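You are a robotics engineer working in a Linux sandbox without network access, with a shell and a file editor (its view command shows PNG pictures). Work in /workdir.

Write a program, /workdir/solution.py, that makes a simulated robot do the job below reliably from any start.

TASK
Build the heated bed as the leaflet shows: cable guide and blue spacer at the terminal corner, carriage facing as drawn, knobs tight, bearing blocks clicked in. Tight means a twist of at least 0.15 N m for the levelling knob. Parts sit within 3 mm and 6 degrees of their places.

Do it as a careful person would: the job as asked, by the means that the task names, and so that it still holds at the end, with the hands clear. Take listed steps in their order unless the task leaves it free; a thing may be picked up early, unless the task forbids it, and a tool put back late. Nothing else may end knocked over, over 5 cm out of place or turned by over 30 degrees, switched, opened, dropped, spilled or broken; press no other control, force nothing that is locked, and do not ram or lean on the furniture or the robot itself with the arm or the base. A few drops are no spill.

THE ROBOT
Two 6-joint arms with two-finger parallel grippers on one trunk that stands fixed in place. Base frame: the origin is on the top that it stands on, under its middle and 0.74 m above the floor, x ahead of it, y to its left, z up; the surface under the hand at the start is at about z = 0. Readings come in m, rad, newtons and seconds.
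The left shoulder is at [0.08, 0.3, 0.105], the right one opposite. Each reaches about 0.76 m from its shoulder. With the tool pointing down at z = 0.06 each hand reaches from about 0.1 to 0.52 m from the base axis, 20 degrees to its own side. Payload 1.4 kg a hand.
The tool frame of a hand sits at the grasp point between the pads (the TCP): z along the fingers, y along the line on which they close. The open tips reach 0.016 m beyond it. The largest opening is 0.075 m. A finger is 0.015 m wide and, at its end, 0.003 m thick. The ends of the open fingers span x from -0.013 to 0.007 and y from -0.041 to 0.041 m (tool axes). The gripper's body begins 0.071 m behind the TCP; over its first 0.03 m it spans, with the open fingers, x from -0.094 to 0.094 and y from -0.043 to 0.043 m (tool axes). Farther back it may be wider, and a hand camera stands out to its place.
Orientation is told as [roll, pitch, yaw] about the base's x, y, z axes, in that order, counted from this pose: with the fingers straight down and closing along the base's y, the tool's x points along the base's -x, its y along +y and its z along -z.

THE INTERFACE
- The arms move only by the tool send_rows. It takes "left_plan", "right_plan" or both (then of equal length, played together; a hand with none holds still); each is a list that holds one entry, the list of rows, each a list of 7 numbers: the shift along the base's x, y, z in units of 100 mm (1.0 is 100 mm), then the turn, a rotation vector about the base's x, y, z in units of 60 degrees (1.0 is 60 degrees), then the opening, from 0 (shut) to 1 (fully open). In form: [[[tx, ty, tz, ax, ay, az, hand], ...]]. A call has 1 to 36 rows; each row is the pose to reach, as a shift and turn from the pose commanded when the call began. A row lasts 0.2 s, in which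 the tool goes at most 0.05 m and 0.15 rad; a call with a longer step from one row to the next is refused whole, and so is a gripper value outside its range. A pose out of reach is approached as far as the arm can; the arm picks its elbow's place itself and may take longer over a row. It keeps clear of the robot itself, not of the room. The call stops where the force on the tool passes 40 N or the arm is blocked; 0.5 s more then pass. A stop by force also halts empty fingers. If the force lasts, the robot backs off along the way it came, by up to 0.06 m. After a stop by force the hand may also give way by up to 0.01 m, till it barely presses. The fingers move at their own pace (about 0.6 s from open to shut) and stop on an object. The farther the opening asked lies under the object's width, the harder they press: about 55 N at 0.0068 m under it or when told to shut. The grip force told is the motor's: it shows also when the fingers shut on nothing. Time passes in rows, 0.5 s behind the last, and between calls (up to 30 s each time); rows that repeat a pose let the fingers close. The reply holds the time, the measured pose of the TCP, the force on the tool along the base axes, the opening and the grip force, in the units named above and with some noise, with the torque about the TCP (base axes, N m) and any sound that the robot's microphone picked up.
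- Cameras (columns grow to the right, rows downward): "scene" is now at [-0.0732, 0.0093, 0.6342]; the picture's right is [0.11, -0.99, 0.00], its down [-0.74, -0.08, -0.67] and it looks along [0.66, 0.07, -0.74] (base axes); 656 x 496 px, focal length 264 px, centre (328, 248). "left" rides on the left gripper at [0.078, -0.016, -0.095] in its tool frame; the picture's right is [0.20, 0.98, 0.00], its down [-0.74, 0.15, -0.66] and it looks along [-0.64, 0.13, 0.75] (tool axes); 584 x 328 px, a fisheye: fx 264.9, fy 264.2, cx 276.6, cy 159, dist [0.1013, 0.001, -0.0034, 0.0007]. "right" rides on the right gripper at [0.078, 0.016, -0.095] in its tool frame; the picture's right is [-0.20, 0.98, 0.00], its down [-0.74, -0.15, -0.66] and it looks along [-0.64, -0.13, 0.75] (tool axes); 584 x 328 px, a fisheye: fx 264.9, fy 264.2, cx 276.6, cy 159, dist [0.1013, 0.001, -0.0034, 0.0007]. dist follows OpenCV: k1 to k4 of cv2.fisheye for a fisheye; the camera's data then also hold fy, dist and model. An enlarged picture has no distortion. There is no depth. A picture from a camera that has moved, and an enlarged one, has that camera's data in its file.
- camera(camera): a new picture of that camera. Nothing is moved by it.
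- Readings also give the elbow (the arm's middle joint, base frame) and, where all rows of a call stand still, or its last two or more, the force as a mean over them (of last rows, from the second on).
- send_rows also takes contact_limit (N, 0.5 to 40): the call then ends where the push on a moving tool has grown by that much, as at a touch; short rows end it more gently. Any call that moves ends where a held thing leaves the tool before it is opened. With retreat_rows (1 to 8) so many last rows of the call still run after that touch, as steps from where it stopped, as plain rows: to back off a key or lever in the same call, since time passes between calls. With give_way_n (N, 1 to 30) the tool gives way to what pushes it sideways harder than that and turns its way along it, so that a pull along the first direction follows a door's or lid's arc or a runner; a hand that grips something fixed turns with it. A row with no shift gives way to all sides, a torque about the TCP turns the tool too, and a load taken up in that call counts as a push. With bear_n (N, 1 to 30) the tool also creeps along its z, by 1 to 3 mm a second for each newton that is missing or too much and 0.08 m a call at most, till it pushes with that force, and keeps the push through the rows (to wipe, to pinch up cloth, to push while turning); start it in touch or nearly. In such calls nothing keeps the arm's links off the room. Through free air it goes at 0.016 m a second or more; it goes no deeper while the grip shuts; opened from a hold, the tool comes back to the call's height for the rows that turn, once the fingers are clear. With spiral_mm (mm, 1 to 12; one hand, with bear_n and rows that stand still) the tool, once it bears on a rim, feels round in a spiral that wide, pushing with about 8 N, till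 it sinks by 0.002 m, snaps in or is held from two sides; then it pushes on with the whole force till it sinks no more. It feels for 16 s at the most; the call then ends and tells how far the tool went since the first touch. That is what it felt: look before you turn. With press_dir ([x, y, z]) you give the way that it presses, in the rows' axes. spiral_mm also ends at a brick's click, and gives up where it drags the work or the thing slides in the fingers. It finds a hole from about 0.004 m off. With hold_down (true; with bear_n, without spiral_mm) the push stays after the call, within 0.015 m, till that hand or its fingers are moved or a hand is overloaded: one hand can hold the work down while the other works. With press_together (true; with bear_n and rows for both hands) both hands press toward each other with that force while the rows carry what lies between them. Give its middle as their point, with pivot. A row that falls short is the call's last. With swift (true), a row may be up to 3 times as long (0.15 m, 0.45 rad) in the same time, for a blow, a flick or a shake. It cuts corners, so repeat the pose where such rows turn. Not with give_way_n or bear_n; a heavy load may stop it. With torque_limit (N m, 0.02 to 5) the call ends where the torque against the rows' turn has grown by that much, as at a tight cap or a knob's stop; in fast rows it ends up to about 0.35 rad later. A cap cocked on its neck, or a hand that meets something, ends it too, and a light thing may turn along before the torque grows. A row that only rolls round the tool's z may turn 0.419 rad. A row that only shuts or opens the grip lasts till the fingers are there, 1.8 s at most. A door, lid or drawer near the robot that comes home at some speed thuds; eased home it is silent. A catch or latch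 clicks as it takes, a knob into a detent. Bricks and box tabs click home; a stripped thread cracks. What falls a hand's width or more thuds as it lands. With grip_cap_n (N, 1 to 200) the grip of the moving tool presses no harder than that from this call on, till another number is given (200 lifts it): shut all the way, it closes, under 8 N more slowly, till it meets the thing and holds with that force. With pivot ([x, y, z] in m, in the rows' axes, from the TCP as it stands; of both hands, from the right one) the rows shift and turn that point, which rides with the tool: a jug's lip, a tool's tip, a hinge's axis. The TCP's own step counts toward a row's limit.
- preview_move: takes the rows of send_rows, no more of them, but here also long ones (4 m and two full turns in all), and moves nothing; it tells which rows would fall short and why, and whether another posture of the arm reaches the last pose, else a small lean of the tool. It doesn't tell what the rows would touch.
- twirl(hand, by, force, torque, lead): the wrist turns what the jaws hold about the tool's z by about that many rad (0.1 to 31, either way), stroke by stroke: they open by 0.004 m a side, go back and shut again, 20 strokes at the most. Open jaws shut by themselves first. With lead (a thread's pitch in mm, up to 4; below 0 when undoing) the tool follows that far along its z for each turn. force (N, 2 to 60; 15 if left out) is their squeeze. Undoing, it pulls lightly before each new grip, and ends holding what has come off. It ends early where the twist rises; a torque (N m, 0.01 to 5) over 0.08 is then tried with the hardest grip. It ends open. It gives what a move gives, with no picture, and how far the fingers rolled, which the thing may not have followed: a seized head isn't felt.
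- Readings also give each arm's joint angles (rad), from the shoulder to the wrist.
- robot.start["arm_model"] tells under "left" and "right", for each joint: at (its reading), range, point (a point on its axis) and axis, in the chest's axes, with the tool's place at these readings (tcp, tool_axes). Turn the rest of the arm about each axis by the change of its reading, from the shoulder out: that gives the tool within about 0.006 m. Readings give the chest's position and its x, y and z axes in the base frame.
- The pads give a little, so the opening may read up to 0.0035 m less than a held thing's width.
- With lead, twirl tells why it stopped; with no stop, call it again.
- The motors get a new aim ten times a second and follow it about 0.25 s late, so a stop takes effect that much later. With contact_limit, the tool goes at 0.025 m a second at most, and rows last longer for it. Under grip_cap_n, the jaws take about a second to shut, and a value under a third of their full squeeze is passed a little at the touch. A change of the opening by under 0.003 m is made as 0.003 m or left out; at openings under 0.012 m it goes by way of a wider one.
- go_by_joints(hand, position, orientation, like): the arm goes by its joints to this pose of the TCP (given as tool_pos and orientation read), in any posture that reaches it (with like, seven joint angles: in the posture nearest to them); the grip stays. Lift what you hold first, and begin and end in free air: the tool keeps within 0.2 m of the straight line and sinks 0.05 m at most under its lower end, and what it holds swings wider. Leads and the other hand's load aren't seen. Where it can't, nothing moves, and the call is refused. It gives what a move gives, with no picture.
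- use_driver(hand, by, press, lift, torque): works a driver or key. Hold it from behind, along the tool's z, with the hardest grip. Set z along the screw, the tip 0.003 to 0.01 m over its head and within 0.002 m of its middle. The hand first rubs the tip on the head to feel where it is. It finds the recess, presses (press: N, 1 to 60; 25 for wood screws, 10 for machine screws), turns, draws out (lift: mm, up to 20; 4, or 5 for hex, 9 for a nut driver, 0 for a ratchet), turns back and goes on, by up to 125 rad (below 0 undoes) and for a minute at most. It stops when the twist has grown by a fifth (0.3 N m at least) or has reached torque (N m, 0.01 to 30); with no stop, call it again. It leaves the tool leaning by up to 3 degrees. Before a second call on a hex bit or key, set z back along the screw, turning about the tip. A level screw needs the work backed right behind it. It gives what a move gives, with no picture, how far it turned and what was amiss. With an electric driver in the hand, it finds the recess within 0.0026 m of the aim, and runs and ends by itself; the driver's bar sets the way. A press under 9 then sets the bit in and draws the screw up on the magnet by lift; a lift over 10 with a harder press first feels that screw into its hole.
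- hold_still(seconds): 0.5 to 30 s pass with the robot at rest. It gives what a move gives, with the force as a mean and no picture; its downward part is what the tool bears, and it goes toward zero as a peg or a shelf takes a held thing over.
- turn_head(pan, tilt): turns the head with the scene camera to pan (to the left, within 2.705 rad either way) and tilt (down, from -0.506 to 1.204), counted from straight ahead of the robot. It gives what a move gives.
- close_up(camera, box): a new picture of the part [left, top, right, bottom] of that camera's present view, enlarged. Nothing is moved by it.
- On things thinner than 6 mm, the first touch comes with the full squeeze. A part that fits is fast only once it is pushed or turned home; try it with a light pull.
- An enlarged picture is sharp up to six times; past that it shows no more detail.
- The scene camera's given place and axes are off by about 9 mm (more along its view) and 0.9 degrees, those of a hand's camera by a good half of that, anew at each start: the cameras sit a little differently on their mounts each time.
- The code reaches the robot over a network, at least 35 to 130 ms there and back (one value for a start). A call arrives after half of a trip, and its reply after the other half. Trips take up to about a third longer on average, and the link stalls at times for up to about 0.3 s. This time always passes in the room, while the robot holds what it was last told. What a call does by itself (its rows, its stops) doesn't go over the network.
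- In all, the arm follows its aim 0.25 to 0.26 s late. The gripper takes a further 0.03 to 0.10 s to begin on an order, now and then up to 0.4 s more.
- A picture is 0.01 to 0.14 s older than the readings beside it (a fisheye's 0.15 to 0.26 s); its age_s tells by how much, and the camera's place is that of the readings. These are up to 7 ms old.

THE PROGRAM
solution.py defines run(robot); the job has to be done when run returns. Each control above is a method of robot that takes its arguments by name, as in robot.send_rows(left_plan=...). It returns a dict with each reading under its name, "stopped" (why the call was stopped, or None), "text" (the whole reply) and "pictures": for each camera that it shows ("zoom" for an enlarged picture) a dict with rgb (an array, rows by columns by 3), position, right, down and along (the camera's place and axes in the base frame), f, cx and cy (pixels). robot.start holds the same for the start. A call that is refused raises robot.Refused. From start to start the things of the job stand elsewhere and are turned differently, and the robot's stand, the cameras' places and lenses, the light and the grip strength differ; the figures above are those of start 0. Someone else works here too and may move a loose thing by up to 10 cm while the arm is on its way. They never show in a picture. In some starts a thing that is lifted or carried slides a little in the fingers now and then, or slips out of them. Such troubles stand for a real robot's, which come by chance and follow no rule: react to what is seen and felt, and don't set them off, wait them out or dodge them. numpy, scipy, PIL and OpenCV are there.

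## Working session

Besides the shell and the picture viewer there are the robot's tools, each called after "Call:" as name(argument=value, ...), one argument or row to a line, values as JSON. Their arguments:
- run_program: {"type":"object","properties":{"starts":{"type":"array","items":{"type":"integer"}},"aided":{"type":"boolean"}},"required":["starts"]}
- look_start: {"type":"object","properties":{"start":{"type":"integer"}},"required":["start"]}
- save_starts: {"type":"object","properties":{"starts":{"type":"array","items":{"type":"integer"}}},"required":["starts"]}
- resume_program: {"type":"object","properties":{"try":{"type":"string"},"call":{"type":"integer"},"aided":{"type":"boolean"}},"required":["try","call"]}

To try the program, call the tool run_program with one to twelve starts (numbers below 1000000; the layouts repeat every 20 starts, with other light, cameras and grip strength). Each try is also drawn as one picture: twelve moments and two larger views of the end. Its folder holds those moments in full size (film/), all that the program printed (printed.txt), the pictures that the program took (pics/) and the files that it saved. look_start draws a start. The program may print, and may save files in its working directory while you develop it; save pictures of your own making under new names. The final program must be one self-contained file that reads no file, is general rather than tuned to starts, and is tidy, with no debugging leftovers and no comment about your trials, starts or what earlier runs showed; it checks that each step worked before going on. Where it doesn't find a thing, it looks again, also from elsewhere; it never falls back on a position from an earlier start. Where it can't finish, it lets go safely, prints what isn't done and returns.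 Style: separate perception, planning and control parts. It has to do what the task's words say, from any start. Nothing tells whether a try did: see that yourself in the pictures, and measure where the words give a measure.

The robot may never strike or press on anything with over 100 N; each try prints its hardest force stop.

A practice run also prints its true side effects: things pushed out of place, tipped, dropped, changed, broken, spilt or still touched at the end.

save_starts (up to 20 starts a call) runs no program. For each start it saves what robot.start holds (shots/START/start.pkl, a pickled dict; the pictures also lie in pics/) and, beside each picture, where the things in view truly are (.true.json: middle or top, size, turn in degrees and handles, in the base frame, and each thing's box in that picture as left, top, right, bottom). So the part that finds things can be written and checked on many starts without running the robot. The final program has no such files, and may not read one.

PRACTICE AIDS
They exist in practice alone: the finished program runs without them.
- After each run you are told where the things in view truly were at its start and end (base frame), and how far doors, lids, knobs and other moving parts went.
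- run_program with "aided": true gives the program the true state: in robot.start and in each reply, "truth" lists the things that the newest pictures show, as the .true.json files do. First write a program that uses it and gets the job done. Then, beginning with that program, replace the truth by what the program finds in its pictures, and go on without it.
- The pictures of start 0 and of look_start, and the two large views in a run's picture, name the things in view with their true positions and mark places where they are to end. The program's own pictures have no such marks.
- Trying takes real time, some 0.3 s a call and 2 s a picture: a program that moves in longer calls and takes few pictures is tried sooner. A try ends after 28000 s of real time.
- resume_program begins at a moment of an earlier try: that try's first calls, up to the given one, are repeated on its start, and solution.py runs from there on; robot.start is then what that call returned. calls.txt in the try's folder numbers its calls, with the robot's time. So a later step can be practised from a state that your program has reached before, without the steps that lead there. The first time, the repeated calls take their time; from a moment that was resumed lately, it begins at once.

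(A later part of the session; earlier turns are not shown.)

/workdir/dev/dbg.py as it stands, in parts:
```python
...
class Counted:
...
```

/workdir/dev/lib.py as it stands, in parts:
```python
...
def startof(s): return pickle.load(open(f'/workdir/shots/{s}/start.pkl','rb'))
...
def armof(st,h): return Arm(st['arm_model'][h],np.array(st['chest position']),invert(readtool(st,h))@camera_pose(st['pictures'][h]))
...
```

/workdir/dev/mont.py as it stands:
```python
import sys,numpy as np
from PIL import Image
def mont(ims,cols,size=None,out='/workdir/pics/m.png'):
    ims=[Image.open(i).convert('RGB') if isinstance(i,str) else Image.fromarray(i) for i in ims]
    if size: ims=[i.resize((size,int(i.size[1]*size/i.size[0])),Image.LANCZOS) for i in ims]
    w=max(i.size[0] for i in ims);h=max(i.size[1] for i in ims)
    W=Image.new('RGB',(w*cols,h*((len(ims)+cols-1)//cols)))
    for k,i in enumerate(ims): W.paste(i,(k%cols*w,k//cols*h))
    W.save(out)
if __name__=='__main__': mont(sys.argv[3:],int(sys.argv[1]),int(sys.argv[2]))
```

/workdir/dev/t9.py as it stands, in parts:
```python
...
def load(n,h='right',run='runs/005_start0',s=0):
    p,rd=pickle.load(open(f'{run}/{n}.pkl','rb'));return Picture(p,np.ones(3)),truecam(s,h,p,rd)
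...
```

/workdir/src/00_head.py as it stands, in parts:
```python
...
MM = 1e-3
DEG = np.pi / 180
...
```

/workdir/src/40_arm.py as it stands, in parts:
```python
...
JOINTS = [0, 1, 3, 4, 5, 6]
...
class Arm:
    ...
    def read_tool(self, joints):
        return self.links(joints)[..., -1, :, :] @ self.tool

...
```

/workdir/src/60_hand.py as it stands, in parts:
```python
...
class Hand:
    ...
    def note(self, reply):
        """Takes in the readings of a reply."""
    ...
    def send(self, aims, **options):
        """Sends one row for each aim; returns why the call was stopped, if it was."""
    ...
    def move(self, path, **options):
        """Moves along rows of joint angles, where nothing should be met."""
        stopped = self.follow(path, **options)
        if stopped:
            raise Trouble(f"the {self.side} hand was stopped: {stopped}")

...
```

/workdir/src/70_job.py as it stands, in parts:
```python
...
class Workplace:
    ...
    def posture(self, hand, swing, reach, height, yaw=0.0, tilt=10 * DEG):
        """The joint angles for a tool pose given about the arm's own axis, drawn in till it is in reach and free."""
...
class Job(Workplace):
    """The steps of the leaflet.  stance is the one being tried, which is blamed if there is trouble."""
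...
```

```bash
cd /workdir && awk '/held orange spacer 1/{f=1} /CHECKPOINT orange spacer 1/{exit} f' runs/043_start130/log.txt | grep -v "heated bed \[\('d[0-9]*'\)\]\|tile" | cut -c1-170 | sed -n 1,100p
```

```text
CHECKPOINT held orange spacer 1 calls 226 time 211.60 real 379
   .227 t213.2 r n5 lag[ 0.2  1.3 -1.3  1.1 -0.6 -0.3] at[484.5 -20.   82.8] y38.6 F[ 0.2  0.6 -0.3] w15.4/4 Tz-0.09   
   .228 t214.2 r n2 lag[ 0.2  0.8  0.5 -0.7 -0.4  0.4] at[485.  -19.   66.4] y38.5 F[1.1 0.1 1.2] w15.4/3 Tz-0.06   
  fit orange spacer ['d079'] [492.4 -12.7 46.8 | 38.7 0.1] -> [492.0 -11.9 46.7 | 38.7 1.3] 0.92 73 [0.24 0.07 0.1 ]
  in tool [0.8 -0.0 21.9 | 179.7 152.5] -> [0.6 0.9 22.1 | 179.7 151.5] [ 0.18  0.87 -0.1   0.7   0.99 -0.  ]
  fit heated bed ['d081', 'd082'] [393.6 61.1 0.0 | -80.9 0.4] -> [393.7 61.1 0.1 | -80.9 0.3] 0.98 527 [0.04 0.07 0.13]
   .232 t215.6 r n2 lag[ 0.3 -1.1  0.1 -0.6  0.6 -0.2] at[483.2 -18.   54.4] y38.8 F[3.7 2.  0.2] w15.7/4 Tz-0.03   
  fit orange spacer ['d083'] [491.1 -10.7 35.3 | 39.1 0.2] -> [491.3 -10.4 35.4 | 39.1 0.7] 0.88 61 [0.22 0.06 0.15]
  in tool [0.6 0.9 22.1 | 179.7 151.5] -> [0.3 1.0 22.2 | 179.7 151.8] [ 0.33  0.09  0.1   0.67 -0.27  0.  ]
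  fit heated bed ['d085', 'd086'] [394.7 61.9 1.6 | -81.1 0.5] -> [394.8 61.8 1.6 | -81.1 0.5] 0.98 524 [0.04 0.07 0.11]
   .236 t216.8 r n1 lag[ 0.2 -0.9 -0.8 -0.3  0.5  0.2] at[485.9 -16.4  59.6] y38.4 F[ 5.   4.2 -0.9] w15.7/4 Tz-0.07   
   .237 t217.6 r n1 lag[ 0.2  1.  -0.8  0.7  0.5 -0.4] at[484.8 -15.8  58.9] y38.5 F[-1.1 -0.5 -1. ] w15.7/4 Tz-0.01   
   .238 t218.4 r n1 lag[ 0.2  1.  -0.9  1.   0.5 -0.5] at[484.7 -15.8  58.6] y38.5 F[-2.2 -2.5 -0.4] w15.7/4 Tz-0.01   
   .239 t219.1 r n1 lag[ 0.3  0.9 -0.9  0.7  0.5 -0.3] at[483.9 -16.5  57.8] y38.6 F[-3.8 -3.2 -0.3] w15.7/5 Tz-0.05   
   .240 t219.9 r n1 lag[ 0.1 -0.5  0.  -0.2  0.4  0.3] at[484.3 -14.8  58.5] y38.7 F[-1.7 -2.3 -1.7] w15.7/5 Tz0.01   
   .241 t220.7 r n1 lag[-0.2  0.9 -1.   1.   0.4  0.3] at[484.6 -16.5  57.8] y38.5 F[-2.3 -0.9 -0.1] w15.7/5 Tz-0.03   
  centred [ -0.63   0.48 -32.37]
   .242 t221.4 r n1 lag[ 0.2  0.7  0.4 -0.7  0.3  0.2] at[485.1 -16.3  56.2] y38.4 F[-1.8 -1.6  1.6] w15.7/4 Tz0.01   
   .243 t222.2 r n1 lag[ 0.1 -0.6  0.5 -0.6 -0.6  0.2] at[485.5 -15.7  55.9] y38.4 F[3.5 2.5 0.5] w15.7/4 Tz-0.03   
   .244 t222.9 r n1 lag[ 0.1 -0.6  0.5 -0.4 -0.7 -0.3] at[485.3 -15.5  54.8] y38.5 F[5.3 3.6 1.8] w15.7/5 Tz-0.02   
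   .245 t223.7 r n1 lag[ 0.1 -0.6  0.6 -0.4 -0.7 -0.2] at[485.3 -15.6  54.4] y38.7 F[ 1.1  0.3 -0.1] w15.7/4 Tz-0.05   
   .246 t224.5 r n1 lag[ 0.2 -0.3  0.3  0.1 -0.6  0.4] at[485.2 -15.5  54.4] y38.7 F[1.9 1.  1.3] w15.7/5 Tz0.01   
   .247 t225.2 r n1 lag[ 0.1  1.1 -0.8  0.7 -0.6  0.3] at[484.6 -15.2  54.3] y38.6 F[ 0.3 -0.9 -0.3] w15.7/4 Tz0.05   
   .248 t226.0 r n1 lag[ 0.1  1.3 -0.9  1.  -0.6  0.3] at[484.5 -15.3  54.1] y38.6 F[0.8 0.6 1. ] w15.7/4 Tz0.01   
   .249 t226.8 r n1 lag[ 0.1  1.3 -0.7  0.9 -0.7  0.3] at[484.5 -15.1  53.9] y38.6 F[-3.7 -3.7  1.1] w15.7/5 Tz0.03   
   .250 t227.5 r n1 lag[-0.3  1.3  0.2  0.9 -0.6  0.3] at[484.5 -15.4  53.6] y38.6 F[-2.5 -0.5  3.2] w15.7/4 Tz-0.02   
   .251 t228.3 r n1 lag[-0.2  1.4  0.1 -0.2 -0.3 -0.2] at[484.8 -15.6  52.9] y38.7 F[-5.9 -3.   0.8] w15.7/5 Tz-0.05   
   .252 t229.1 r n1 lag[ 0.1  1.6  0.6 -0.5  0.5  0.2] at[486.8 -14.5  52.4] y38.5 F[-0.6 -1.   3.9] w15.7/4 Tz0.05   
   .253 t229.8 r n1 lag[ 0.   1.8  0.8 -0.3  0.5 -0.3] at[487.  -13.4  51.5] y38.6 F[-1.3 -1.   4. ] w15.7/5 Tz0.02   
   .254 t230.6 r n1 lag[ 0.1  1.9  1.   1.1  0.6 -0.3] at[487.9 -12.8  50.7] y38.6 F[3.  2.6 5.4] w15.7/5 Tz0.02   
   .255 t231.3 r n1 lag[ 0.1  2.1  1.   1.8  0.6 -0.3] at[488.2 -12.6  49.7] y38.6 F[-0.5 -0.5  3.7] w15.7/5 Tz0.01   
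   .256 t232.1 r n1 lag[ 0.1  2.3  1.1  2.4  0.7 -0.2] at[488.5 -12.4  49. ] y38.6 F[1.4 1.1 5. ] w15.7/5 Tz0.01   
   .257 t232.9 r n1 lag[0.  2.5 1.4 2.7 0.6 0.4] at[488.6 -12.4  48.6] y38.6 F[-1.  -0.9  4.1] w15.7/4 Tz0.06   
   .258 t233.7 r n1 lag[0.  2.5 1.  3.7 0.5 0.5] at[487.6 -13.4  43.3] y38.6 F[ 0.1 -0.6  5.1] w15.7/4 Tz0.08   
   .259 t234.4 r n1 lag[ 0.1  2.6  1.5  3.7 -0.5  0.5] at[487.7 -13.2  43.6] y38.6 F[3.  1.6 7.4] w15.7/4 Tz0.05   
  down [ -3.59  -2.8  -18.13  -0.53   0.81  -0.06]
   .260 t235.4 r n2 lag[-0.1  0.3 -0.3  0.1 -0.4  0. ] at[488.5 -12.9  45.7] y38.6 F[5.2 3.2 2.4] w15.7/4 Tz-0.04   
   .261 t236.3 r n1 lag[-0.1  0.2 -0.1 -0.1 -0.3  0.1] at[488.9 -12.6  45.8] y38.6 F[4.1 2.8 1.6] w21.6/0 Tz0.02   
   .262 t237.3 r n2 lag[-0.1 -0.7 -1.8  1.3 -0.3  0.1] at[487.8 -13.3  80.2] y38.6 F[-1.6 -1.3 -2.9] w21.6/0 Tz0.03   
   .263 t238.2 r n1 lag[-0.  -0.8 -1.6  1.1 -0.2  0.1] at[488.8 -12.5  84.5] y38.6 F[-0.2  0.1 -2.5] w21.6/0 Tz0.03   
  fit heated bed ['d088', 'd089'] [395.0 61.3 1.7 | -81.1 0.5] -> [395.0 61.2 1.9 | -81.1 0.4] 0.98 431 [0.04 0.07 0.15]
  fit orange spacer ['d090'] [492.1 -9.6 6.0 | -81.1 0.4] -> [492.1 -9.6 6.0 | -81.1 0.4] 0.00 0 [1. 1. 2.]
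  fit orange spacer ['d091'] [492.1 -9.6 9.0 | -81.1 0.4] -> [492.1 -9.6 9.0 | -81.1 0.4] 0.00 0 [3. 3. 4.]
  fit orange spacer ['d092'] [492.0 -9.7 22.5 | -81.1 0.4] -> [493.6 -9.3 25.8 | -80.8 8.2] 0.27 48 [0.22 0.49 0.16]
  fit orange spacer ['d093'] [491.9 -9.8 36.0 | -81.1 0.4] -> [493.9 -8.6 32.0 | -80.1 15.4] 0.66 83 [0.1  0.23 0.11]
  seat orange spacer 1 [ -0.87   2.07  25.98 -12.19 -10.11   0.01] 0.66
TROUBLE install the orange spacer 1 sits too high 
CHECKPOINT trouble 266 calls 266 time 238.20 real 430
   .267 t239.5 r n1 lag[-0.2  0.2 -1.2  0.7 -0.1  0. ] at[488.4 -12.8  83.5] y38.6 F[-5.5 -6.  -3.7] w21.6/0 Tz0.06   
   .268 t240.2 r n1 lag[-0.1  0.2 -1.2  0.7  0.   0.1] at[488.2 -13.   83.2] y38.6 F[-4.4 -3.2 -1.5] w27.7/0 Tz-0.02   
  parts d094 [('or', '[531.6 14.2 0.0 | 0.0 0.0]')]
   .271 t242.7 r n2 lag[ 0.2  1.3 -1.3  1.1  0.5  0.4] at[486.7 -12.3  92.5] y23.9 F[-2.7 -2.9 -1.8] w23.8/0 Tz0.03   
   .272 t243.6 r n2 lag[ 0.1  0.9  0.2 -0.6  0.6  0.5] at[486.3 -12.7  77.1] y23.9 F[0.2 0.  2.6] w23.8/0 Tz0.05   
  fit heated bed ['d096', 'd097'] [394.7 61.4 -0.5 | -81.0 0.6] -> [394.7 61.3 -0.3 | -81.0 0.4] 0.98 425 [0.05 0.09 0.18]
  fit orange spacer ['d098'] [491.9 -9.4 4.2 | -81.0 0.4] -> [491.9 -9.4 4.2 | -81.0 0.4] 0.00 0 [1. 1. 2.]
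  fit orange spacer ['d099'] [491.9 -9.4 7.2 | -81.0 0.4] -> [491.9 -9.4 7.2 | -81.0 0.4] 0.00 0 [3. 3. 4.]
  fit orange spacer ['d100'] [491.8 -9.4 20.7 | -81.0 0.4] -> [493.6 -10.0 23.7 | -80.7 11.4] 0.25 42 [0.15 0.57 0.16]
  fit orange spacer ['d101'] [491.7 -9.5 34.2 | -81.0 0.4] -> [492.5 -9.1 31.2 | -78.2 25.9] 0.79 106 [0.05 0.21 0.04]
  seat orange spacer 1 [ -0.25   0.89  26.96 -21.26 -15.42   0.02] 0.79
TROUBLE install a pose is out of the arm's reach 
CHECKPOINT trouble 275 calls 275 time 243.60 real 439
   .276 t244.9 r n1 lag[ 0.   0.3 -0.6  0.3 -0.   0.1] at[486.5 -12.5  78.4] y23.9 F[1.3 1.  0.6] w23.8/0 Tz0.06   
   .277 t245.9 r n1 lag[ 0.   0.2 -0.6  0.2  0.   0.2] at[486.6 -12.4  78.2] y23.9 F[-1.7 -1.8 -1.3] w29.7/0 Tz-0.02   
  parts d102 [('be', '[480.1 -127.5 -0.0 | 105.0 0.0]'), ('or', '[536.7 6.0 0.0 | 0.0 0.0]')]
   .279 t248.3 r n4 lag[-0.3  1.1 -1.2  0.9 -0.8 -0.4] at[488.3 -16.7  88.4] y53.7 F[-10.2  -5.6  -3.3] w23.8/0 Tz-0.08   
   .280 t249.3 r n2 lag[ 0.2 -0.8  0.1 -0.5 -0.4 -0.1] at[488.3 -16.   73.9] y54.0 F[3.8 3.3 0.7] w23.8/0 Tz-0.05   
  fit heated bed ['d104', 'd105'] [394.9 61.6 1.8 | -81.1 0.4] -> [394.9 61.5 1.8 | -81.2 0.4] 0.98 488 [0.04 0.05 0.08]
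  fit orange spacer ['d106'] [492.0 -9.4 5.8 | -81.2 0.4] -> [492.0 -9.4 5.8 | -81.2 0.4] 0.00 0 [1. 1. 2.]
  fit orange spacer ['d107'] [492.0 -9.4 8.8 | -81.2 0.4] -> [492.0 -9.4 8.8 | -81.2 0.4] 0.00 0 [3. 3. 4.]
  fit orange spacer ['d108'] [491.9 -9.5 22.3 | -81.2 0.4] -> [491.9 -9.0 25.6 | -80.8 10.5] 0.29 55 [0.29 0.4  0.13]
  fit orange spacer ['d109'] [491.8 -9.6 35.8 | -81.2 0.4] -> [492.2 -9.1 32.8 | -78.4 26.8] 0.89 89 [0.1  0.14 0.08]
  seat orange spacer 1 [ -0.4    0.46  26.97 -23.48 -13.65  -0.01] 0.89
TROUBLE install a pose is out of the arm's reach 
CHECKPOINT trouble 283 calls 283 time 249.30 real 448
   .284 t250.7 r n1 lag[-0.   0.1 -0.6  0.1 -0.2  0. ] at[488.6 -15.4  74. ] y54.1 F[-6.9 -4.9 -1.7] w23.8/0 Tz0.05   
   .285 t251.6 r n1 lag[-0.   0.3 -0.7  0.3 -0.2 -0.1] at[488.4 -15.5  74.8] y54.1 F[-1.3 -2.  -1.1] w29.7/0 Tz0.00   
  parts d110 [('or', '[526.3 25.5 0.0 | 0.0 0.0]')]
   .288 t257.8 r n26 lag[-0.1 -0.8  0.9  0.4  0.7  0.8] at[ 135.7 -508.9  152.8] y-69.7 F[ 1.8 -3.2  1.6] w29.7/0 Tz0.02   
bed d111 [394.5 60.0 -0.0 | -81.1 0.0] 0.98
   .298 t266.9 l n25 lag[ 0.1 -0.1  1.  -1.3  0.   0.3] at[486.1 -11.   89.2] y-36.4 F[-9.9  6.6 -4.5] w25.2/0 Tz-0.04   
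   .299 t267.8 l n2 lag[-0.4 -1.8  1.3 -0.9  0.6 -0.4] at[485.2  -7.6  71.2] y-36.1 F[ 3.1 -4.6  0.5] w25.2/0 Tz0.03   
  fit heated bed ['d119', 'd120'] [394.7 59.7 1.0 | -80.9 0.4] -> [394.7 59.5 1.0 | -80.9 0.4] 0.97 410 [0.1  0.06 0.1 ]
  fit orange spacer ['d121'] [492.1 -10.9 5.8 | -80.9 0.4] -> [492.1 -10.9 5.8 | -80.9 0.4] 0.00 0 [1. 1. 2.]
  fit orange spacer ['d122'] [492.1 -10.9 8.8 | -80.9 0.4] -> [492.1 -10.9 8.8 | -80.9 0.4] 0.00 0 [3. 3. 4.]
  fit orange spacer ['d123'] [492.0 -10.9 22.3 | -80.9 0.4] -> [493.1 -10.0 20.6 | -80.9 2.8] 0.07 12 [0.54 0.86 0.49]
  fit orange spacer ['d124'] [491.9 -10.8 35.8 | -80.9 0.4] -> [491.8 -10.8 32.8 | -76.9 31.6] 0.91 106 [0.05 0.13 0.07]
  seat orange spacer 1 [ -0.09  -0.12  27.01 -26.79 -17.     0.01] 0.91
   .303 t269.9 l n5 lag[-0.2  1.  -1.   0.8 -0.2  0.1] at[493.4   2.   71.2] y-33.6 F[-13.4   4.   -3. ] w25.2/0 Tz0.01   
   .304 t270.7 l n1 lag[ 0.2  0.4  1.3 -0.5  0.3 -0.4] at[498.1   1.6  61.4] y-34.0 F[ 3.7 -1.3  2. ] w25.2/0 Tz-0.02   
   .305 t271.5 l n1 lag[ 0.3 -1.3  1.1 -0.9 -0.2  0.2] at[495.8   1.8  54.5] y-34.0 F[ 2.1 -0.4 -1.2] w25.2/0 Tz-0.01   
   .306 t272.2 l n1 lag[ 0.3 -1.5  1.8 -1.4 -0.2  0.2] at[496.3   1.3  54.6] y-34.0 F[1.5 0.2 0.4] w25.2/0 Tz-0.01   
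   .307 t273.0 l n1 lag[ 0.3 -1.3  0.9 -0.7 -0.2  0.2] at[494.7   1.8  51.8] y-33.9 F[ 8.9 -2.7  1.8] w25.2/0 Tz-0.03   
  fit orange spacer ['d125'] [491.8 -10.8 32.8 | -37.7 31.6] -> [492.0 -10.4 33.2 | -37.9 32.0] 0.94 270 [0.06 0.01 0.02]
   .310 t274.6 l n1 lag[ 0.2 -1.3  1.  -0.5 -0.3  0.1] at[494.9   0.9  51.8] y-34.0 F[-0.9  0.7 -0.5] w15.7/3 Tz-0.04 {'grip_cap_n': 4}  
   .311 t276.1 l n5 lag[ 0.3 -1.4  0.6 -0.6  0.7 -0.5] at[486.2  -6.2  48.4] y-35.9 F[ 2.7 -1.2 -0.3] w15.7/4 Tz-0.02   
   .312 t276.9 l n1 lag[ 0.3 -1.5  1.1 -1.2  0.8 -0.4] at[486.3  -6.4  48.5] y-36.0 F[ 3.5 -2.6  0.6] w15.7/3 Tz0.00   
   .313 t277.6 l n1 lag[ 0.3 -1.3  0.5 -0.8  0.6  0.2] at[486.   -6.6  48.4] y-36.0 F[-0.1 -0.2  0.3] w15.7/3 Tz-0.03   
   .314 t278.4 l n1 lag[-0.2  0.4  0.7 -0.5 -0.3  0.1] at[486.3  -7.1  42.9] y-35.8 F[-4.3  2.2 -0.4] w15.7/3 Tz0.01   
   .315 t279.2 l n1 lag[-0.3  0.7  0.7 -0.8 -0.4 -0.5] at[486.2  -7.   39.3] y-35.8 F[-0.3 -0.6  2.5] w15.7/4 Tz0.04   
   .316 t280.0 l n1 lag[-0.2  0.9  0.  -0.1 -0.4 -0.4] at[485.7  -6.6  32.9] y-35.9 F[-2.2  0.6  1.1] w15.7/4 Tz0.06   
```

```bash
cd /workdir && for f in dev/x*.py; do echo "$f: $(grep -v '^\s*$' $f | sed -n 1,4p | tr '\n' ' ' | cut -c1-150)"; done; ls runs | tr '\n' ' '; sed -n 440,446p runs/043_start127/calls.txt | cut -c1-400
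```

```text
dev/x0.py: # ---- experiment helpers def truth(robot, name):     return [pose([*t["centre"][:2], 0], t["yaw"] * DEG) for t in robot.start["truth"] if t["name"] =
dev/x1.py: def run(robot):     robot = Counted(robot)     r, l = Hand(robot, "right"), Hand(robot, "left")     B = truth(robot, "heated bed")[0] 
dev/x10.py: def arc(hand, axis, angle, sink=0.0, step=7.4 * DEG, **options):     n = max(1, int(np.ceil(abs(angle) / step)))     js, joints = [], hand.joints     
dev/x11.py: def run(robot):     job = begin(robot)     try:         slot = slot_named(job, "knob 3") 
dev/x12.py: def run(robot):     robot = Counted(robot)     job = Job(robot)     rng = np.random.default_rng(1) 
dev/x13.py: def run(robot):     job = begin(robot)     hand = job.hands[1]     hand.aim = hand.motors 
dev/x14.py: def run(robot):     job = begin(robot)     def rep(tag):         job.robot.camera(camera=hand.side) 
dev/x15.py: def run(robot):     job = begin(robot)     hand = job.hands[0]     slot = slot_named(job, "bearing block 3") 
dev/x16.py: def run(robot):     job = begin(robot)     try:         undone = job.build() 
dev/x17.py: def run(robot):     job = Job(Counted(robot))     hand = job.hands[0]     job.park(job.hands[1]) 
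dev/x2.py: def run(robot):     robot = Counted(robot)     r, l = Hand(robot, "right"), Hand(robot, "left")     park(l); park(r) 
dev/x3.py: def run(robot):     job = begin(robot)     try:         for step in job.steps()[:5]: 
dev/x4.py: def run(robot):     job = begin(robot)     hand = job.hands[0]     try: 
dev/x5.py: def run(robot):     job = begin(robot)     try:         slot = slot_named(job, "orange spacer 3") 
dev/x6.py: def knob_z(job, hand, slot, note=""):     wide = hand.picture()     t = [x for x in (LAST[0].get("truth") or []) if "knob" in x["name"] or "heated" in
dev/x7.py: def run(robot):     job = begin(robot)     try:         slot = slot_named(job, "knob 3") 
dev/x8.py: def run(robot):     job = begin(robot)     try:         slot = slot_named(job, "knob 3") 
dev/x9.py: def look(job, hand, slot, twin):     wide = hand.picture()     held = apply(hand.tool @ hand.load.in_tool, slot.shape.hull.corners)     close = hand.p
dev/xk.py: def knob_z(job, hand, slot, note=""):     wide = hand.picture()     t = [x for x in (LAST[0].get("truth") or []) if "knob" in x["name"] or "heated" in
002_start0 003_start0 004_start0 004_start1 005_start0 006_start0 006_start2 007_start0 008_start0 009_start0 010_start12 010_start4 011_start0 012_start12 013_start0 014_start0 015_start0 016_start0 017_start0 018_start0 019_start0 020_start0 021_start0 022_start0 023_start0 024_start0 025_start0 026_start0 027_start0 028_start0 028_start21 028_start42 029_start0 030_start0 031_start0 032_start0 033_start0 034_start0 035_start0 036_start0 037_start0 038_start0 039_start0 040_start101 040_start102 040_start103 040_start104 040_start105 040_start106 040_start107 040_start108 040_start109 040_start110 040_start111 040_start114 041_start0 042_start0 043_start121 043_start122 043_start123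 043_start124 043_start125 043_start127 043_start128 043_start129 043_start130 043_start131 043_start134 043_start139 440 436.8 s send_rows
441 436.9 s close_up
442 437.0 s close_up
443 437.1 s close_up
444 438.3 s send_rows
445 439.1 s send_rows
446 439.9 s send_rows
```

```bash
cd /workdir && cat dev/x13.py; ls dev; ls runs/03[0-9]_start0/*.pkl | grep -v ck_ 
```

```text
def run(robot):
    job = begin(robot)
    hand = job.hands[1]
    hand.aim = hand.motors
    def rep(tag):
        hand.note(job.robot.hold_still(seconds=0.6))
        job.robot.camera(camera="scene")
        log(tag, "yaw %.1f lag %s Tz %.3f" % (tool_yaw(hand.tool) / DEG, ((hand.aim - hand.motors) / DEG).round(2), hand.twist), hand.force, truth_knob())
    rep("start")
    hand.grip(0)
    rep("shut")
    centre = apply(hand.tool, FINGER_TIP * UP)
    start = hand.tool
    for k in range(1, 16):
        goal = pose(centre) @ pose(yaw=-7 * k * DEG) @ pose(-centre) @ start
        hand.send(list(hand.arm.solve(goal, hand.joints)[0]))
        rep(k)
    hand.grip(54 * MM)
    rep("open")
base0.py
bedtex.npy
build.py
cal0.pkl
cal0.py
core0.py
dbg.py
ed.py
fit0.pkl
fit1.pkl
kin.py
legs.py
lg.sh
lib.py
lint.py
mont.py
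ortho.py
plot.py
slips.py
sum.sh
t1.py
t10.py
t11.py
t12.py
t13.py
t14.py
t15.py
t16.py
t17.py
t18.py
t19.py
t2.py
t20.py
t21.py
t22.py
t23.py
t24.py
t3.py
t4.py
t5.py
t6.py
t7.py
t8.py
t9.py
x0.py
x1.py
x10.py
x11.py
x12.py
x13.py
x14.py
x15.py
x16.py
x17.py
x2.py
x3.py
x4.py
x5.py
x6.py
x7.py
x8.py
x9.py
xk.py
runs/037_start0/fits.pkl
runs/038_start0/fits.pkl
runs/039_start0/fits.pkl
```

```bash
cd /workdir && cat > dev/x18.py <<'E'


def run(robot):
    robot = Counted(robot)
    job = Job(robot)
    hand = job.hands[0]
    data = []
    def rec(tag):
        data.append((tag, hand.aim.copy(), hand.motors.copy(), hand.force.copy()))
    for reach, tilt in ((0.38, 15),):
        hand.move([job.posture(hand, -0.3, reach, 0.13, 0.4, tilt * DEG)], hold=2)
        for j in range(6):
            for sense, n in ((1, 16), (-1, 26), (1, 18)):
                for _ in range(n):
                    hand.send([hand.aim + sense * 0.1 * DEG * np.eye(6)[j]])
                    rec(("stair", j))
    pickle.dump(data, open("probe.pkl", "wb"))
E
python3 dev/build.py dev/x18.py
```

```text
2382 lines
```

Call:
run_program(
  starts=[0],
  aided=true,
)

```text
start 0: the program ran to its end; ended at 281 s after 361 calls; force stops 0; side effects: none; picture: runs/044_start0/film.png
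truly, at the start (base frame, m): heated bed middle [0.337, 0.079, 0.017], turned -98.0 degrees; cable guide middle [0.261, -0.076, 0.009], turned -102.0 degrees; short spacer middle [0.184, -0.162, 0.007], turned -26.0 degrees; tall spacer middle [0.236, -0.205, 0.009], turned 34.0 degrees; tall spacer middle [0.212, -0.121, 0.009], turned -67.0 degrees; tall spacer middle [0.301, -0.198, 0.009], turned 10.0 degrees; bed carriage middle [0.301, 0.373, 0.014], turned 91.0 degrees; levelling knob middle [0.306, -0.289, 0.007], turned -72.0 degrees; levelling knob middle [0.456, -0.113, 0.007], turned -100.0 degrees; levelling knob middle [0.389, -0.098, 0.007], turned -151.0 degrees; levelling knob middle [0.384, -0.204, 0.007], turned 29.0 degrees; bearing block middle [0.496, -0.182, 0.013], turned 165.0 degrees; bearing block middle [0.563, -0.173, 0.013], turned 79.0 degrees; bearing block middle [0.61, -0.293, 0.013], turned 43.0 degrees; leaflet middle [0.619, 0.09, 0.133], turned -90.0 degrees
truly, at the end (base frame, m): heated bed middle [0.337, 0.079, 0.017], turned -98.0 degrees; cable guide middle [0.261, -0.076, 0.009], turned -102.0 degrees; short spacer middle [0.184, -0.162, 0.007], turned -26.0 degrees; tall spacer middle [0.236, -0.205, 0.009], turned 34.0 degrees; tall spacer middle [0.212, -0.121, 0.009], turned -67.0 degrees; tall spacer middle [0.301, -0.198, 0.009], turned 10.0 degrees; bed carriage middle [0.301, 0.373, 0.014], turned 91.0 degrees; levelling knob middle [0.306, -0.289, 0.007], turned -72.0 degrees; levelling knob middle [0.456, -0.113, 0.007], turned -100.0 degrees; levelling knob middle [0.389, -0.098, 0.007], turned -151.0 degrees; levelling knob middle [0.384, -0.204, 0.007], turned 29.0 degrees; bearing block middle [0.496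, -0.182, 0.013], turned 165.0 degrees; bearing block middle [0.563, -0.173, 0.013], turned 79.0 degrees; bearing block middle [0.61, -0.293, 0.013], turned 43.0 degrees; leaflet middle [0.619, 0.09, 0.133], turned -90.0 degrees
```

```bash
cd /workdir && python3 - <<'E'
import pickle,numpy as np
np.set_printoptions(precision=2,suppress=True,linewidth=220)
d=pickle.load(open('runs/044_start0/probe.pkl','rb'))
for j in range(6):
    a=np.degrees([x[1][j] for x in d if x[0][1]==j]);m=np.degrees([x[2][j] for x in d if x[0][1]==j])
    print('j',j);print(' lag ',' '.join('%d'%round(100*v) for v in a-m));print(' step',' '.join('%d'%round(100*v) for v in np.diff(m,prepend=m[0])))
E
```

```text
j 0
 lag  -18 -6 -2 -7 0 8 18 12 8 21 13 24 20 20 32 27 22 10 21 0 3 -12 -14 -27 -34 -33 -34 -44 -53 -44 -45 -55 -45 -32 -43 -48 -45 -25 -34 -26 -36 -42 -33 -26 -16 -20 -4 -4 1 13 19 9 25 33 29 23 32 31 39 35
 step 0 -3 6 15 3 2 0 16 14 -3 18 -2 14 10 -1 15 -5 1 -21 11 -13 6 -8 3 -3 -11 -9 0 -1 -19 -10 0 -20 -23 0 -5 -13 -30 -1 -18 0 -5 1 3 0 14 -6 10 5 -1 3 20 -6 1 14 16 0 11 2 14
j 1
 lag  -4 3 15 25 35 31 47 57 70 75 82 68 78 75 85 89 72 60 52 29 7 -3 -16 -14 -22 -32 -42 -52 -62 -72 -80 -80 -100 -83 -94 -104 -113 -127 -86 -98 -81 -77 -67 -59 -43 -37 -29 -20 -7 3 13 24 29 33 43 54 50 62 74 85
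 step 0 3 -2 0 0 14 -5 0 -3 5 2 25 0 13 0 6 7 2 -2 13 12 0 2 -12 -1 0 0 0 0 0 -3 -9 10 -27 0 0 -1 3 -51 2 -27 -14 0 1 -5 4 2 2 -4 0 0 -1 5 6 0 -1 14 -2 -2 -1
j 2
 lag  16 23 30 36 -7 -4 -9 5 14 5 12 -23 -8 5 10 -4 -20 2 -23 -38 -45 -55 -59 -66 -21 -35 -42 -41 -18 -30 -37 -19 -23 -33 -20 -20 -23 -27 -46 -56 -62 -69 -56 -44 -27 -22 -18 -5 -8 7 16 27 31 38 46 29 36 4 3 11
 step 0 4 3 4 53 7 16 -4 1 19 2 46 -5 -3 5 24 5 -31 15 5 -3 0 -6 -2 -55 4 -3 -11 -34 3 -4 -28 -6 0 -23 -11 -7 -6 9 0 -4 -3 -3 -3 -6 4 6 -3 13 -5 2 -2 7 2 3 27 3 42 11 2
j 3
 lag  12 15 28 39 52 28 39 51 61 44 54 59 68 57 67 80 70 36 23 22 12 3 -7 -19 -31 -20 -30 -40 -51 -61 -26 -49 -62 -70 -44 -54 -64 -74 -65 -76 -86 -79 -67 -58 -45 -35 -19 -9 18 9 28 41 51 42 56 66 -4 19 30 42
 step 0 7 -2 -1 -2 33 -1 -2 0 27 0 6 1 21 0 -3 -1 25 3 -9 0 -1 0 1 2 -21 0 0 1 0 -45 13 2 -2 -36 0 -1 0 -19 1 0 -18 -1 1 -3 0 -6 0 -17 20 -9 -4 0 19 -4 0 79 -12 -1 -2
j 4
 lag  19 13 23 33 42 33 43 53 51 60 54 63 75 74 68 78 68 58 47 38 28 18 13 16 -6 -5 -15 -25 -14 -24 -34 -44 -48 -61 -70 -80 -35 -46 -57 -68 -79 -89 -79 -69 -57 -47 -39 -29 -31 -21 -10 3 10 20 14 36 47 14 22 33
 step 0 16 0 0 1 19 0 0 12 0 16 1 -2 11 16 0 0 0 1 -1 0 0 -5 -13 12 -11 0 0 -21 0 0 0 -6 2 -1 0 -55 1 2 1 1 0 0 0 -1 0 2 0 12 0 -1 -2 2 0 16 -12 -1 43 1 0
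j 5
 lag  2 12 33 46 29 45 55 65 75 32 42 52 63 73 18 41 29 21 14 3 -7 -17 -4 -19 -29 -39 -46 -42 -54 -43 -53 -36 -47 -36 -46 -56 -35 -45 -42 -52 -56 -41 -31 -21 -5 5 12 19 30 40 32 42 46 59 69 48 58 68 19 37
 step 0 0 -11 -2 27 -6 0 0 0 53 0 0 -1 0 65 -13 2 -3 -3 1 0 0 -23 5 0 0 -3 -14 2 -21 0 -27 1 -22 0 0 -31 0 -13 0 -6 -24 0 0 -6 0 3 2 -1 0 18 0 6 -3 0 30 0 0 59 -8
```

```bash
cd /workdir && cat > dev/x18.py <<'E'


def run(robot):
    robot = Counted(robot)
    job = Job(robot)
    hand = job.hands[0]
    data = []
    def rec(tag):
        data.append((tag, hand.aim.copy(), hand.motors.copy(), np.array(hand.reply["right_joint angles"])[JOINTS], hand.reply["right_tool_pos"]))
    hand.move([job.posture(hand, -0.3, 0.38, 0.13, 0.4, 15 * DEG)], hold=2)
    for _ in range(12):
        hand.note(robot.hold_still(seconds=0.5)); rec("still")
    for _ in range(12):
        hand.send([hand.aim]); rec("zero")
    for _ in range(8):
        hand.send([hand.aim] * 4); rec("zero4")
    for j in (0, 2):
        for sense, n in ((1, 10), (-1, 16)):
            for _ in range(n):
                hand.send([hand.aim + sense * 0.1 * DEG * np.eye(6)[j]]); rec("a%d" % j)
                hand.note(robot.hold_still(seconds=1.0)); rec("b%d" % j)
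    pickle.dump(data, open("probe.pkl", "wb"))
E
python3 dev/build.py dev/x18.py
```

```text
2387 lines
```

Call:
run_program(
  starts=[0],
  aided=true,
)

```text
start 0: the program ran to its end; ended at 156 s after 137 calls; force stops 0; side effects: none; picture: runs/045_start0/film.png
truly, at the start (base frame, m): heated bed middle [0.337, 0.079, 0.017], turned -98.0 degrees; cable guide middle [0.261, -0.076, 0.009], turned -102.0 degrees; short spacer middle [0.184, -0.162, 0.007], turned -26.0 degrees; tall spacer middle [0.236, -0.205, 0.009], turned 34.0 degrees; tall spacer middle [0.212, -0.121, 0.009], turned -67.0 degrees; tall spacer middle [0.301, -0.198, 0.009], turned 10.0 degrees; bed carriage middle [0.301, 0.373, 0.014], turned 91.0 degrees; levelling knob middle [0.306, -0.289, 0.007], turned -72.0 degrees; levelling knob middle [0.456, -0.113, 0.007], turned -100.0 degrees; levelling knob middle [0.389, -0.098, 0.007], turned -151.0 degrees; levelling knob middle [0.384, -0.204, 0.007], turned 29.0 degrees; bearing block middle [0.496, -0.182, 0.013], turned 165.0 degrees; bearing block middle [0.563, -0.173, 0.013], turned 79.0 degrees; bearing block middle [0.61, -0.293, 0.013], turned 43.0 degrees; leaflet middle [0.619, 0.09, 0.133], turned -90.0 degrees
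truly, at the end (base frame, m): heated bed middle [0.337, 0.079, 0.017], turned -98.0 degrees; cable guide middle [0.261, -0.076, 0.009], turned -102.0 degrees; short spacer middle [0.184, -0.162, 0.007], turned -26.0 degrees; tall spacer middle [0.236, -0.205, 0.009], turned 34.0 degrees; tall spacer middle [0.212, -0.121, 0.009], turned -67.0 degrees; tall spacer middle [0.301, -0.198, 0.009], turned 10.0 degrees; bed carriage middle [0.301, 0.373, 0.014], turned 91.0 degrees; levelling knob middle [0.306, -0.289, 0.007], turned -72.0 degrees; levelling knob middle [0.456, -0.113, 0.007], turned -100.0 degrees; levelling knob middle [0.389, -0.098, 0.007], turned -151.0 degrees; levelling knob middle [0.384, -0.204, 0.007], turned 29.0 degrees; bearing block middle [0.496, -0.182, 0.013], turned 165.0 degrees; bearing block middle [0.563, -0.173, 0.013], turned 79.0 degrees; bearing block middle [0.61, -0.293, 0.013], turned 43.0 degrees; leaflet middle [0.619, 0.09, 0.133], turned -90.0 degrees; sample spool middle [0.39, -0.86, 0.075], turned -90.0 degrees
```

```bash
cd /workdir && python3 - <<'E'
import pickle,numpy as np
np.set_printoptions(precision=2,suppress=True,linewidth=220)
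d=pickle.load(open('runs/045_start0/probe.pkl','rb'))
f=lambda v:' '.join('%d'%round(100*x) for x in np.degrees(v))
m0=d[0][2]
for t in ('still','zero','zero4'):
    print(t)
    for j in range(6): print('  ',j,f([x[2][j]-m0[j] for x in d if x[0]==t]),' | ',f([x[3][j]-m0[j] for x in d if x[0]==t]))
for j in (0,2):
    print('aim',f([x[1][j]-m0[j] for x in d if x[0]=='a%d'%j]))
    for t in 'ab': print(t,j,f([x[2][j]-m0[j] for x in d if x[0]==t+str(j)]));print('raw',f([x[3][j]-m0[j] for x in d if x[0]==t+str(j)]))
E
```

```text
still
   0 0 0 -2 -2 -2 -2 -2 -2 -2 -3 -3 -3  |  3 3 3 -3 -3 -3 -3 -3 -3 -3 -3 -3
   1 0 -2 -1 -1 -1 -4 -4 -4 -4 -6 -6 -6  |  0 0 0 0 0 -11 -11 -11 -11 -11 -11 -11
   2 0 3 2 2 2 3 3 3 3 6 6 3  |  7 19 19 19 19 19 19 19 19 19 19 19
   3 0 -1 0 0 0 1 1 1 1 0 0 3  |  -2 -2 -2 -2 -2 -2 -2 -2 -2 -2 -2 -2
   4 0 0 0 0 0 -1 -1 -1 -1 -1 -1 -1  |  6 6 6 6 6 6 6 6 6 6 6 6
   5 0 0 -2 -2 -2 -2 -2 -2 -2 -3 -3 -3  |  4 4 4 4 4 4 4 4 4 4 4 4
zero
   0 -3 -3 -3 -3 -3 -3 -3 -3 -3 -3 -3 -3  |  -3 -3 -3 -3 -3 -3 -3 -3 -3 -3 -3 -3
   1 -6 -6 -6 -8 -8 -8 -8 -8 -8 -8 -8 -8  |  -11 -11 -11 -11 -11 -11 -11 -11 -11 -23 -23 -23
   2 3 3 3 6 6 6 6 4 4 4 4 4  |  19 19 19 19 19 19 30 30 30 30 30 30
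   3 3 3 3 2 2 2 2 4 4 4 4 4  |  -14 -14 -14 -14 -14 -14 -14 -14 -14 -14 -14 -14
   4 -1 -1 -1 -1 -1 -1 -1 -1 -1 -1 -1 -1  |  6 6 6 6 6 6 6 6 6 6 6 6
   5 -3 -3 -3 -3 -3 -3 -3 -3 -3 -3 -3 -3  |  4 4 4 4 4 -8 -8 -8 -8 -8 -8 -8
zero4
   0 -4 -4 -4 -6 -6 -6 -6 -9  |  -3 -3 -3 -3 -3 -3 -3 -3
   1 -10 -10 -10 -20 -20 -20 -20 -21  |  -23 -23 -23 -23 -23 -23 -23 -23
   2 7 4 4 19 19 17 17 18  |  30 30 30 30 30 30 30 30
   3 4 6 6 -9 -9 -7 -7 -6  |  -14 -14 -14 -14 -14 -14 -14 -14
   4 -1 -1 -1 -6 -6 -6 -6 -7  |  6 6 6 6 6 6 6 -6
   5 -4 -4 -4 -5 -5 -5 -5 -8  |  -8 -8 -8 -8 -8 -8 -8 -8
aim -10 0 10 20 30 40 50 60 70 80 70 60 50 40 30 20 10 0 -10 -20 -30 -40 -50 -60 -70 -80
a 0 -8 2 4 11 14 15 20 28 47 57 49 54 46 42 42 38 31 30 25 20 19 17 -6 -9 -10 -40
raw -3 3 3 14 14 14 25 37 43 54 54 54 43 43 43 43 37 37 25 25 25 25 -3 -3 -3 -38
b 0 -8 2 4 8 15 17 18 30 50 57 54 53 45 42 43 35 30 30 26 20 17 18 -8 -10 -12 -41
raw -3 3 3 14 14 25 25 37 54 54 54 54 43 43 43 37 37 37 25 25 25 14 -3 -3 -15 -38
aim 30 40 50 60 70 80 90 100 110 120 110 100 90 80 70 60 50 40 30 20 10 0 -10 -20 -30 -40
a 2 18 22 28 60 62 92 94 92 89 94 96 96 96 95 95 84 91 84 82 57 59 46 36 5 -11 -2
raw 30 36 36 76 76 105 105 99 99 105 105 99 105 105 105 99 99 99 87 76 70 59 47 -4 -4 -4
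b 2 18 28 32 62 64 92 97 86 88 93 96 89 97 98 95 93 85 82 75 69 44 43 46 -11 -2 -2
raw 30 36 36 76 76 105 105 99 99 105 105 99 105 105 105 99 99 87 87 70 59 59 47 -4 -4 -4
```

```bash
cd /workdir && cat > dev/t25.py <<'E'
import sys; sys.path.insert(0,'/workdir/dev')
from lib import *
d=pickle.load(open('/workdir/runs/045_start0/probe.pkl','rb'))
arm=armof(startof(0),'right')
p0=np.array(d[0][4]);r0=arm.read_tool(d[0][3])[:3,3]
for x in d[:32:2]+d[32:84:2]+d[84::2]:
    print(x[0],'pos',(np.array(x[4])-p0)/MM,'fk raw',((arm.read_tool(x[3])[:3,3]-p0)/MM).round(1),x[3])
E
sed -i 's/,x\[3\])$/,(x[3]*1000).round().astype(int))/' dev/t25.py; python3 dev/t25.py
```

```text
still pos [0. 0. 0.] fk raw [-0.2  0.1 -0.4] [-304  346 1384 1175 1470 -389]
still pos [-0.1 -0.1  0. ] fk raw [-0.6  0.2 -0.9] [-304  346 1386 1175 1470 -389]
still pos [-0.1 -0.1  0. ] fk raw [-0.7 -0.1 -0.9] [-305  346 1386 1175 1470 -389]
still pos [-0.2 -0.1  0.1] fk raw [-0.8 -0.1 -0.2] [-305  344 1386 1175 1470 -389]
still pos [-0.2 -0.1  0.1] fk raw [-0.8 -0.1 -0.2] [-305  344 1386 1175 1470 -389]
still pos [-0.3 -0.1  0.1] fk raw [-0.8 -0.1 -0.2] [-305  344 1386 1175 1470 -389]
zero pos [-0.3 -0.1  0.2] fk raw [-0.3 -0.3 -0.1] [-305  344 1386 1173 1470 -389]
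zero pos [-0.3 -0.1  0.2] fk raw [-0.3 -0.3 -0.1] [-305  344 1386 1173 1470 -389]
zero pos [-0.4 -0.1  0.2] fk raw [-0.3 -0.3 -0.1] [-305  344 1386 1173 1470 -389]
zero pos [-0.4 -0.1  0.2] fk raw [-0.7 -0.2 -0.7] [-305  344 1388 1173 1470 -391]
zero pos [-0.4 -0.1  0.3] fk raw [-0.7 -0.2 -0.7] [-305  344 1388 1173 1470 -391]
zero pos [-0.4 -0.1  0.3] fk raw [-0.8 -0.2  0. ] [-305  342 1388 1173 1470 -391]
zero4 pos [-0.5 -0.1  0.3] fk raw [-0.8 -0.2  0. ] [-305  342 1388 1173 1470 -391]
zero4 pos [-0.5 -0.1  0.4] fk raw [-0.8 -0.2  0. ] [-305  342 1388 1173 1470 -391]
zero4 pos [-0.5 -0.1  0.4] fk raw [-0.8 -0.2  0. ] [-305  342 1388 1173 1470 -391]
zero4 pos [-0.5 -0.1  0.5] fk raw [-0.8 -0.2  0. ] [-305  342 1388 1173 1470 -391]
a0 pos [-0.3 -0.3  0.5] fk raw [-0.7  0.1  0. ] [-305  342 1388 1173 1468 -391]
a0 pos [-0.3  0.4  0.5] fk raw [-0.6  0.5  0. ] [-304  342 1388 1173 1468 -391]
a0 pos [-0.2  0.5  0.5] fk raw [-0.1  0.3  0.6] [-304  342 1386 1173 1468 -391]
a0 pos [-0.1  1.1  0.7] fk raw [-0.3  1.2  0. ] [-302  342 1388 1173 1468 -391]
a0 pos [0.1 1.2 0.6] fk raw [0.1 1.1 0.6] [-302  342 1386 1173 1468 -391]
a0 pos [0.1 1.3 0.6] fk raw [0.1 1.1 0.6] [-302  342 1386 1173 1468 -391]
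a0 pos [0.4 1.6 0.7] fk raw [0.4 1.8 0.6] [-300  342 1386 1173 1466 -398]
a0 pos [0.7 2.1 0.8] fk raw [0.7 2.6 0.6] [-298  342 1386 1173 1466 -396]
a0 pos [1.1 3.3 0.8] fk raw [1.2 2.8 0.6] [-297  342 1386 1171 1466 -396]
a0 pos [1.9 3.6 0.9] fk raw [1.9 3.4 0.7] [-295  342 1386 1169 1466 -396]
a0 pos [2.4 3.1 1. ] fk raw [2.2 3.2 0.9] [-295  340 1388 1166 1466 -398]
a0 pos [2.4 3.3 0.9] fk raw [2.1 3.3 0.9] [-295  340 1388 1166 1466 -396]
a0 pos [2.2 2.8 0.8] fk raw [1.5 2.7 0.8] [-297  340 1388 1168 1466 -398]
a0 pos [2.5 2.4 0.9] fk raw [2.4 2.4 0.9] [-297  340 1388 1164 1466 -398]
a0 pos [2.5 2.4 0.8] fk raw [2.4 2.4 0.9] [-297  340 1388 1164 1466 -398]
a0 pos [2.2 2.1 0.8] fk raw [1.9 2.5 0.9] [-297  340 1388 1166 1466 -398]
a0 pos [2.1 1.7 1. ] fk raw [2.3 2.  0.9] [-298  340 1388 1164 1466 -398]
a0 pos [2.2 1.6 1. ] fk raw [2.3 2.  0.9] [-298  340 1388 1164 1466 -398]
a0 pos [2.2 1.3 1.3] fk raw [2.1 1.3 0.9] [-300  340 1388 1164 1466 -398]
a0 pos [2.2 1.  1.3] fk raw [2.1 1.4 0.9] [-300  340 1388 1164 1466 -396]
a0 pos [2.2 0.9 1.4] fk raw [2.1 1.4 0.9] [-300  340 1388 1164 1466 -396]
a0 pos [2.2 0.8 1.4] fk raw [2.1 1.4 0.9] [-300  340 1388 1164 1466 -396]
a0 pos [ 1.5 -0.6  1.4] fk raw [ 1.5 -0.4  0.9] [-305  340 1388 1164 1466 -396]
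a0 pos [ 1.5 -0.8  1.4] fk raw [ 1.5 -0.4  0.9] [-305  340 1388 1164 1466 -396]
a0 pos [ 1.5 -0.9  1.5] fk raw [ 1.5 -0.4  0.9] [-305  340 1388 1164 1466 -396]
a0 pos [ 1.  -2.8  1.6] fk raw [ 0.8 -2.6  1.3] [-311  339 1388 1164 1466 -396]
a2 pos [ 1.  -2.9  1.6] fk raw [ 0.8 -2.6  1.3] [-311  339 1388 1164 1466 -396]
a2 pos [ 1.  -3.   1.4] fk raw [ 1.  -2.7  1.1] [-311  339 1389 1162 1466 -396]
a2 pos [ 0.9 -3.   1.3] fk raw [ 0.9 -3.   1.1] [-312  339 1389 1162 1466 -396]
a2 pos [-0.3 -2.8 -0.2] fk raw [-0.3 -2.6 -0.8] [-312  339 1396 1161 1466 -396]
a2 pos [-0.4 -2.9 -0.2] fk raw [-0.3 -2.6 -0.8] [-312  339 1396 1161 1466 -396]
a2 pos [-0.6 -2.8 -1.7] fk raw [-0.5 -2.6 -2.1] [-312  339 1401 1157 1466 -396]
a2 pos [-0.6 -2.8 -1.8] fk raw [-0.5 -2.6 -2.1] [-312  339 1401 1157 1466 -396]
a2 pos [-0.8 -2.7 -1.8] fk raw [-1.3 -2.6 -1.9] [-314  339 1400 1161 1463 -396]
a2 pos [-0.8 -2.7 -1.7] fk raw [-0.9 -2.9 -1.9] [-314  339 1400 1159 1464 -396]
a2 pos [-0.9 -2.8 -1.8] fk raw [-1.1 -2.8 -2.1] [-314  339 1401 1159 1464 -396]
a2 pos [-1.  -2.9 -1.8] fk raw [-1.  -2.7 -2.1] [-314  339 1401 1159 1463 -396]
a2 pos [-1.1 -3.2 -1.8] fk raw [-1.3 -2.6 -1.9] [-314  339 1400 1161 1463 -396]
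a2 pos [-0.6 -3.3 -1.7] fk raw [-0.7 -3.  -1.4] [-314  337 1401 1157 1464 -396]
a2 pos [-0.8 -3.5 -1.5] fk raw [-0.7 -3.  -1.4] [-314  337 1401 1157 1464 -396]
a2 pos [-0.8 -3.5 -1.5] fk raw [-0.7 -3.  -1.4] [-314  337 1401 1157 1464 -396]
a2 pos [-0.7 -3.8 -1.3] fk raw [-1.1 -3.6 -1.9] [-316  339 1400 1159 1464 -396]
a2 pos [-0.6 -3.8 -1.1] fk raw [-0.6 -3.8 -1.8] [-316  339 1400 1157 1464 -396]
a2 pos [-0.5 -3.9 -1. ] fk raw [-0.6 -3.8 -1.8] [-316  339 1400 1157 1464 -396]
a2 pos [-0.5 -3.9 -0.9] fk raw [-0.2 -3.9 -1.3] [-316  339 1398 1157 1464 -396]
a2 pos [ 0.2 -3.6 -0.1] fk raw [-0.1 -3.2 -0.1] [-314  337 1396 1159 1464 -396]
a2 pos [ 0.1 -4.2  0. ] fk raw [-0.  -4.  -0.5] [-316  339 1395 1159 1464 -396]
a2 pos [ 0.8 -4.1  0.9] fk raw [ 0.4 -4.1  0. ] [-316  339 1393 1159 1464 -396]
a2 pos [ 1.1 -3.9  1. ] fk raw [ 1.1 -3.5  0.6] [-314  339 1391 1159 1464 -396]
a2 pos [ 2.6 -4.5  3.4] fk raw [ 2.7 -4.9  3. ] [-316  339 1382 1159 1464 -396]
a2 pos [ 2.6 -4.6  3.4] fk raw [ 2.3 -4.7  3. ] [-316  339 1382 1161 1464 -396]
a2 pos [ 2.7 -4.6  3.5] fk raw [ 2.7 -4.9  3. ] [-316  339 1382 1159 1464 -396]
```

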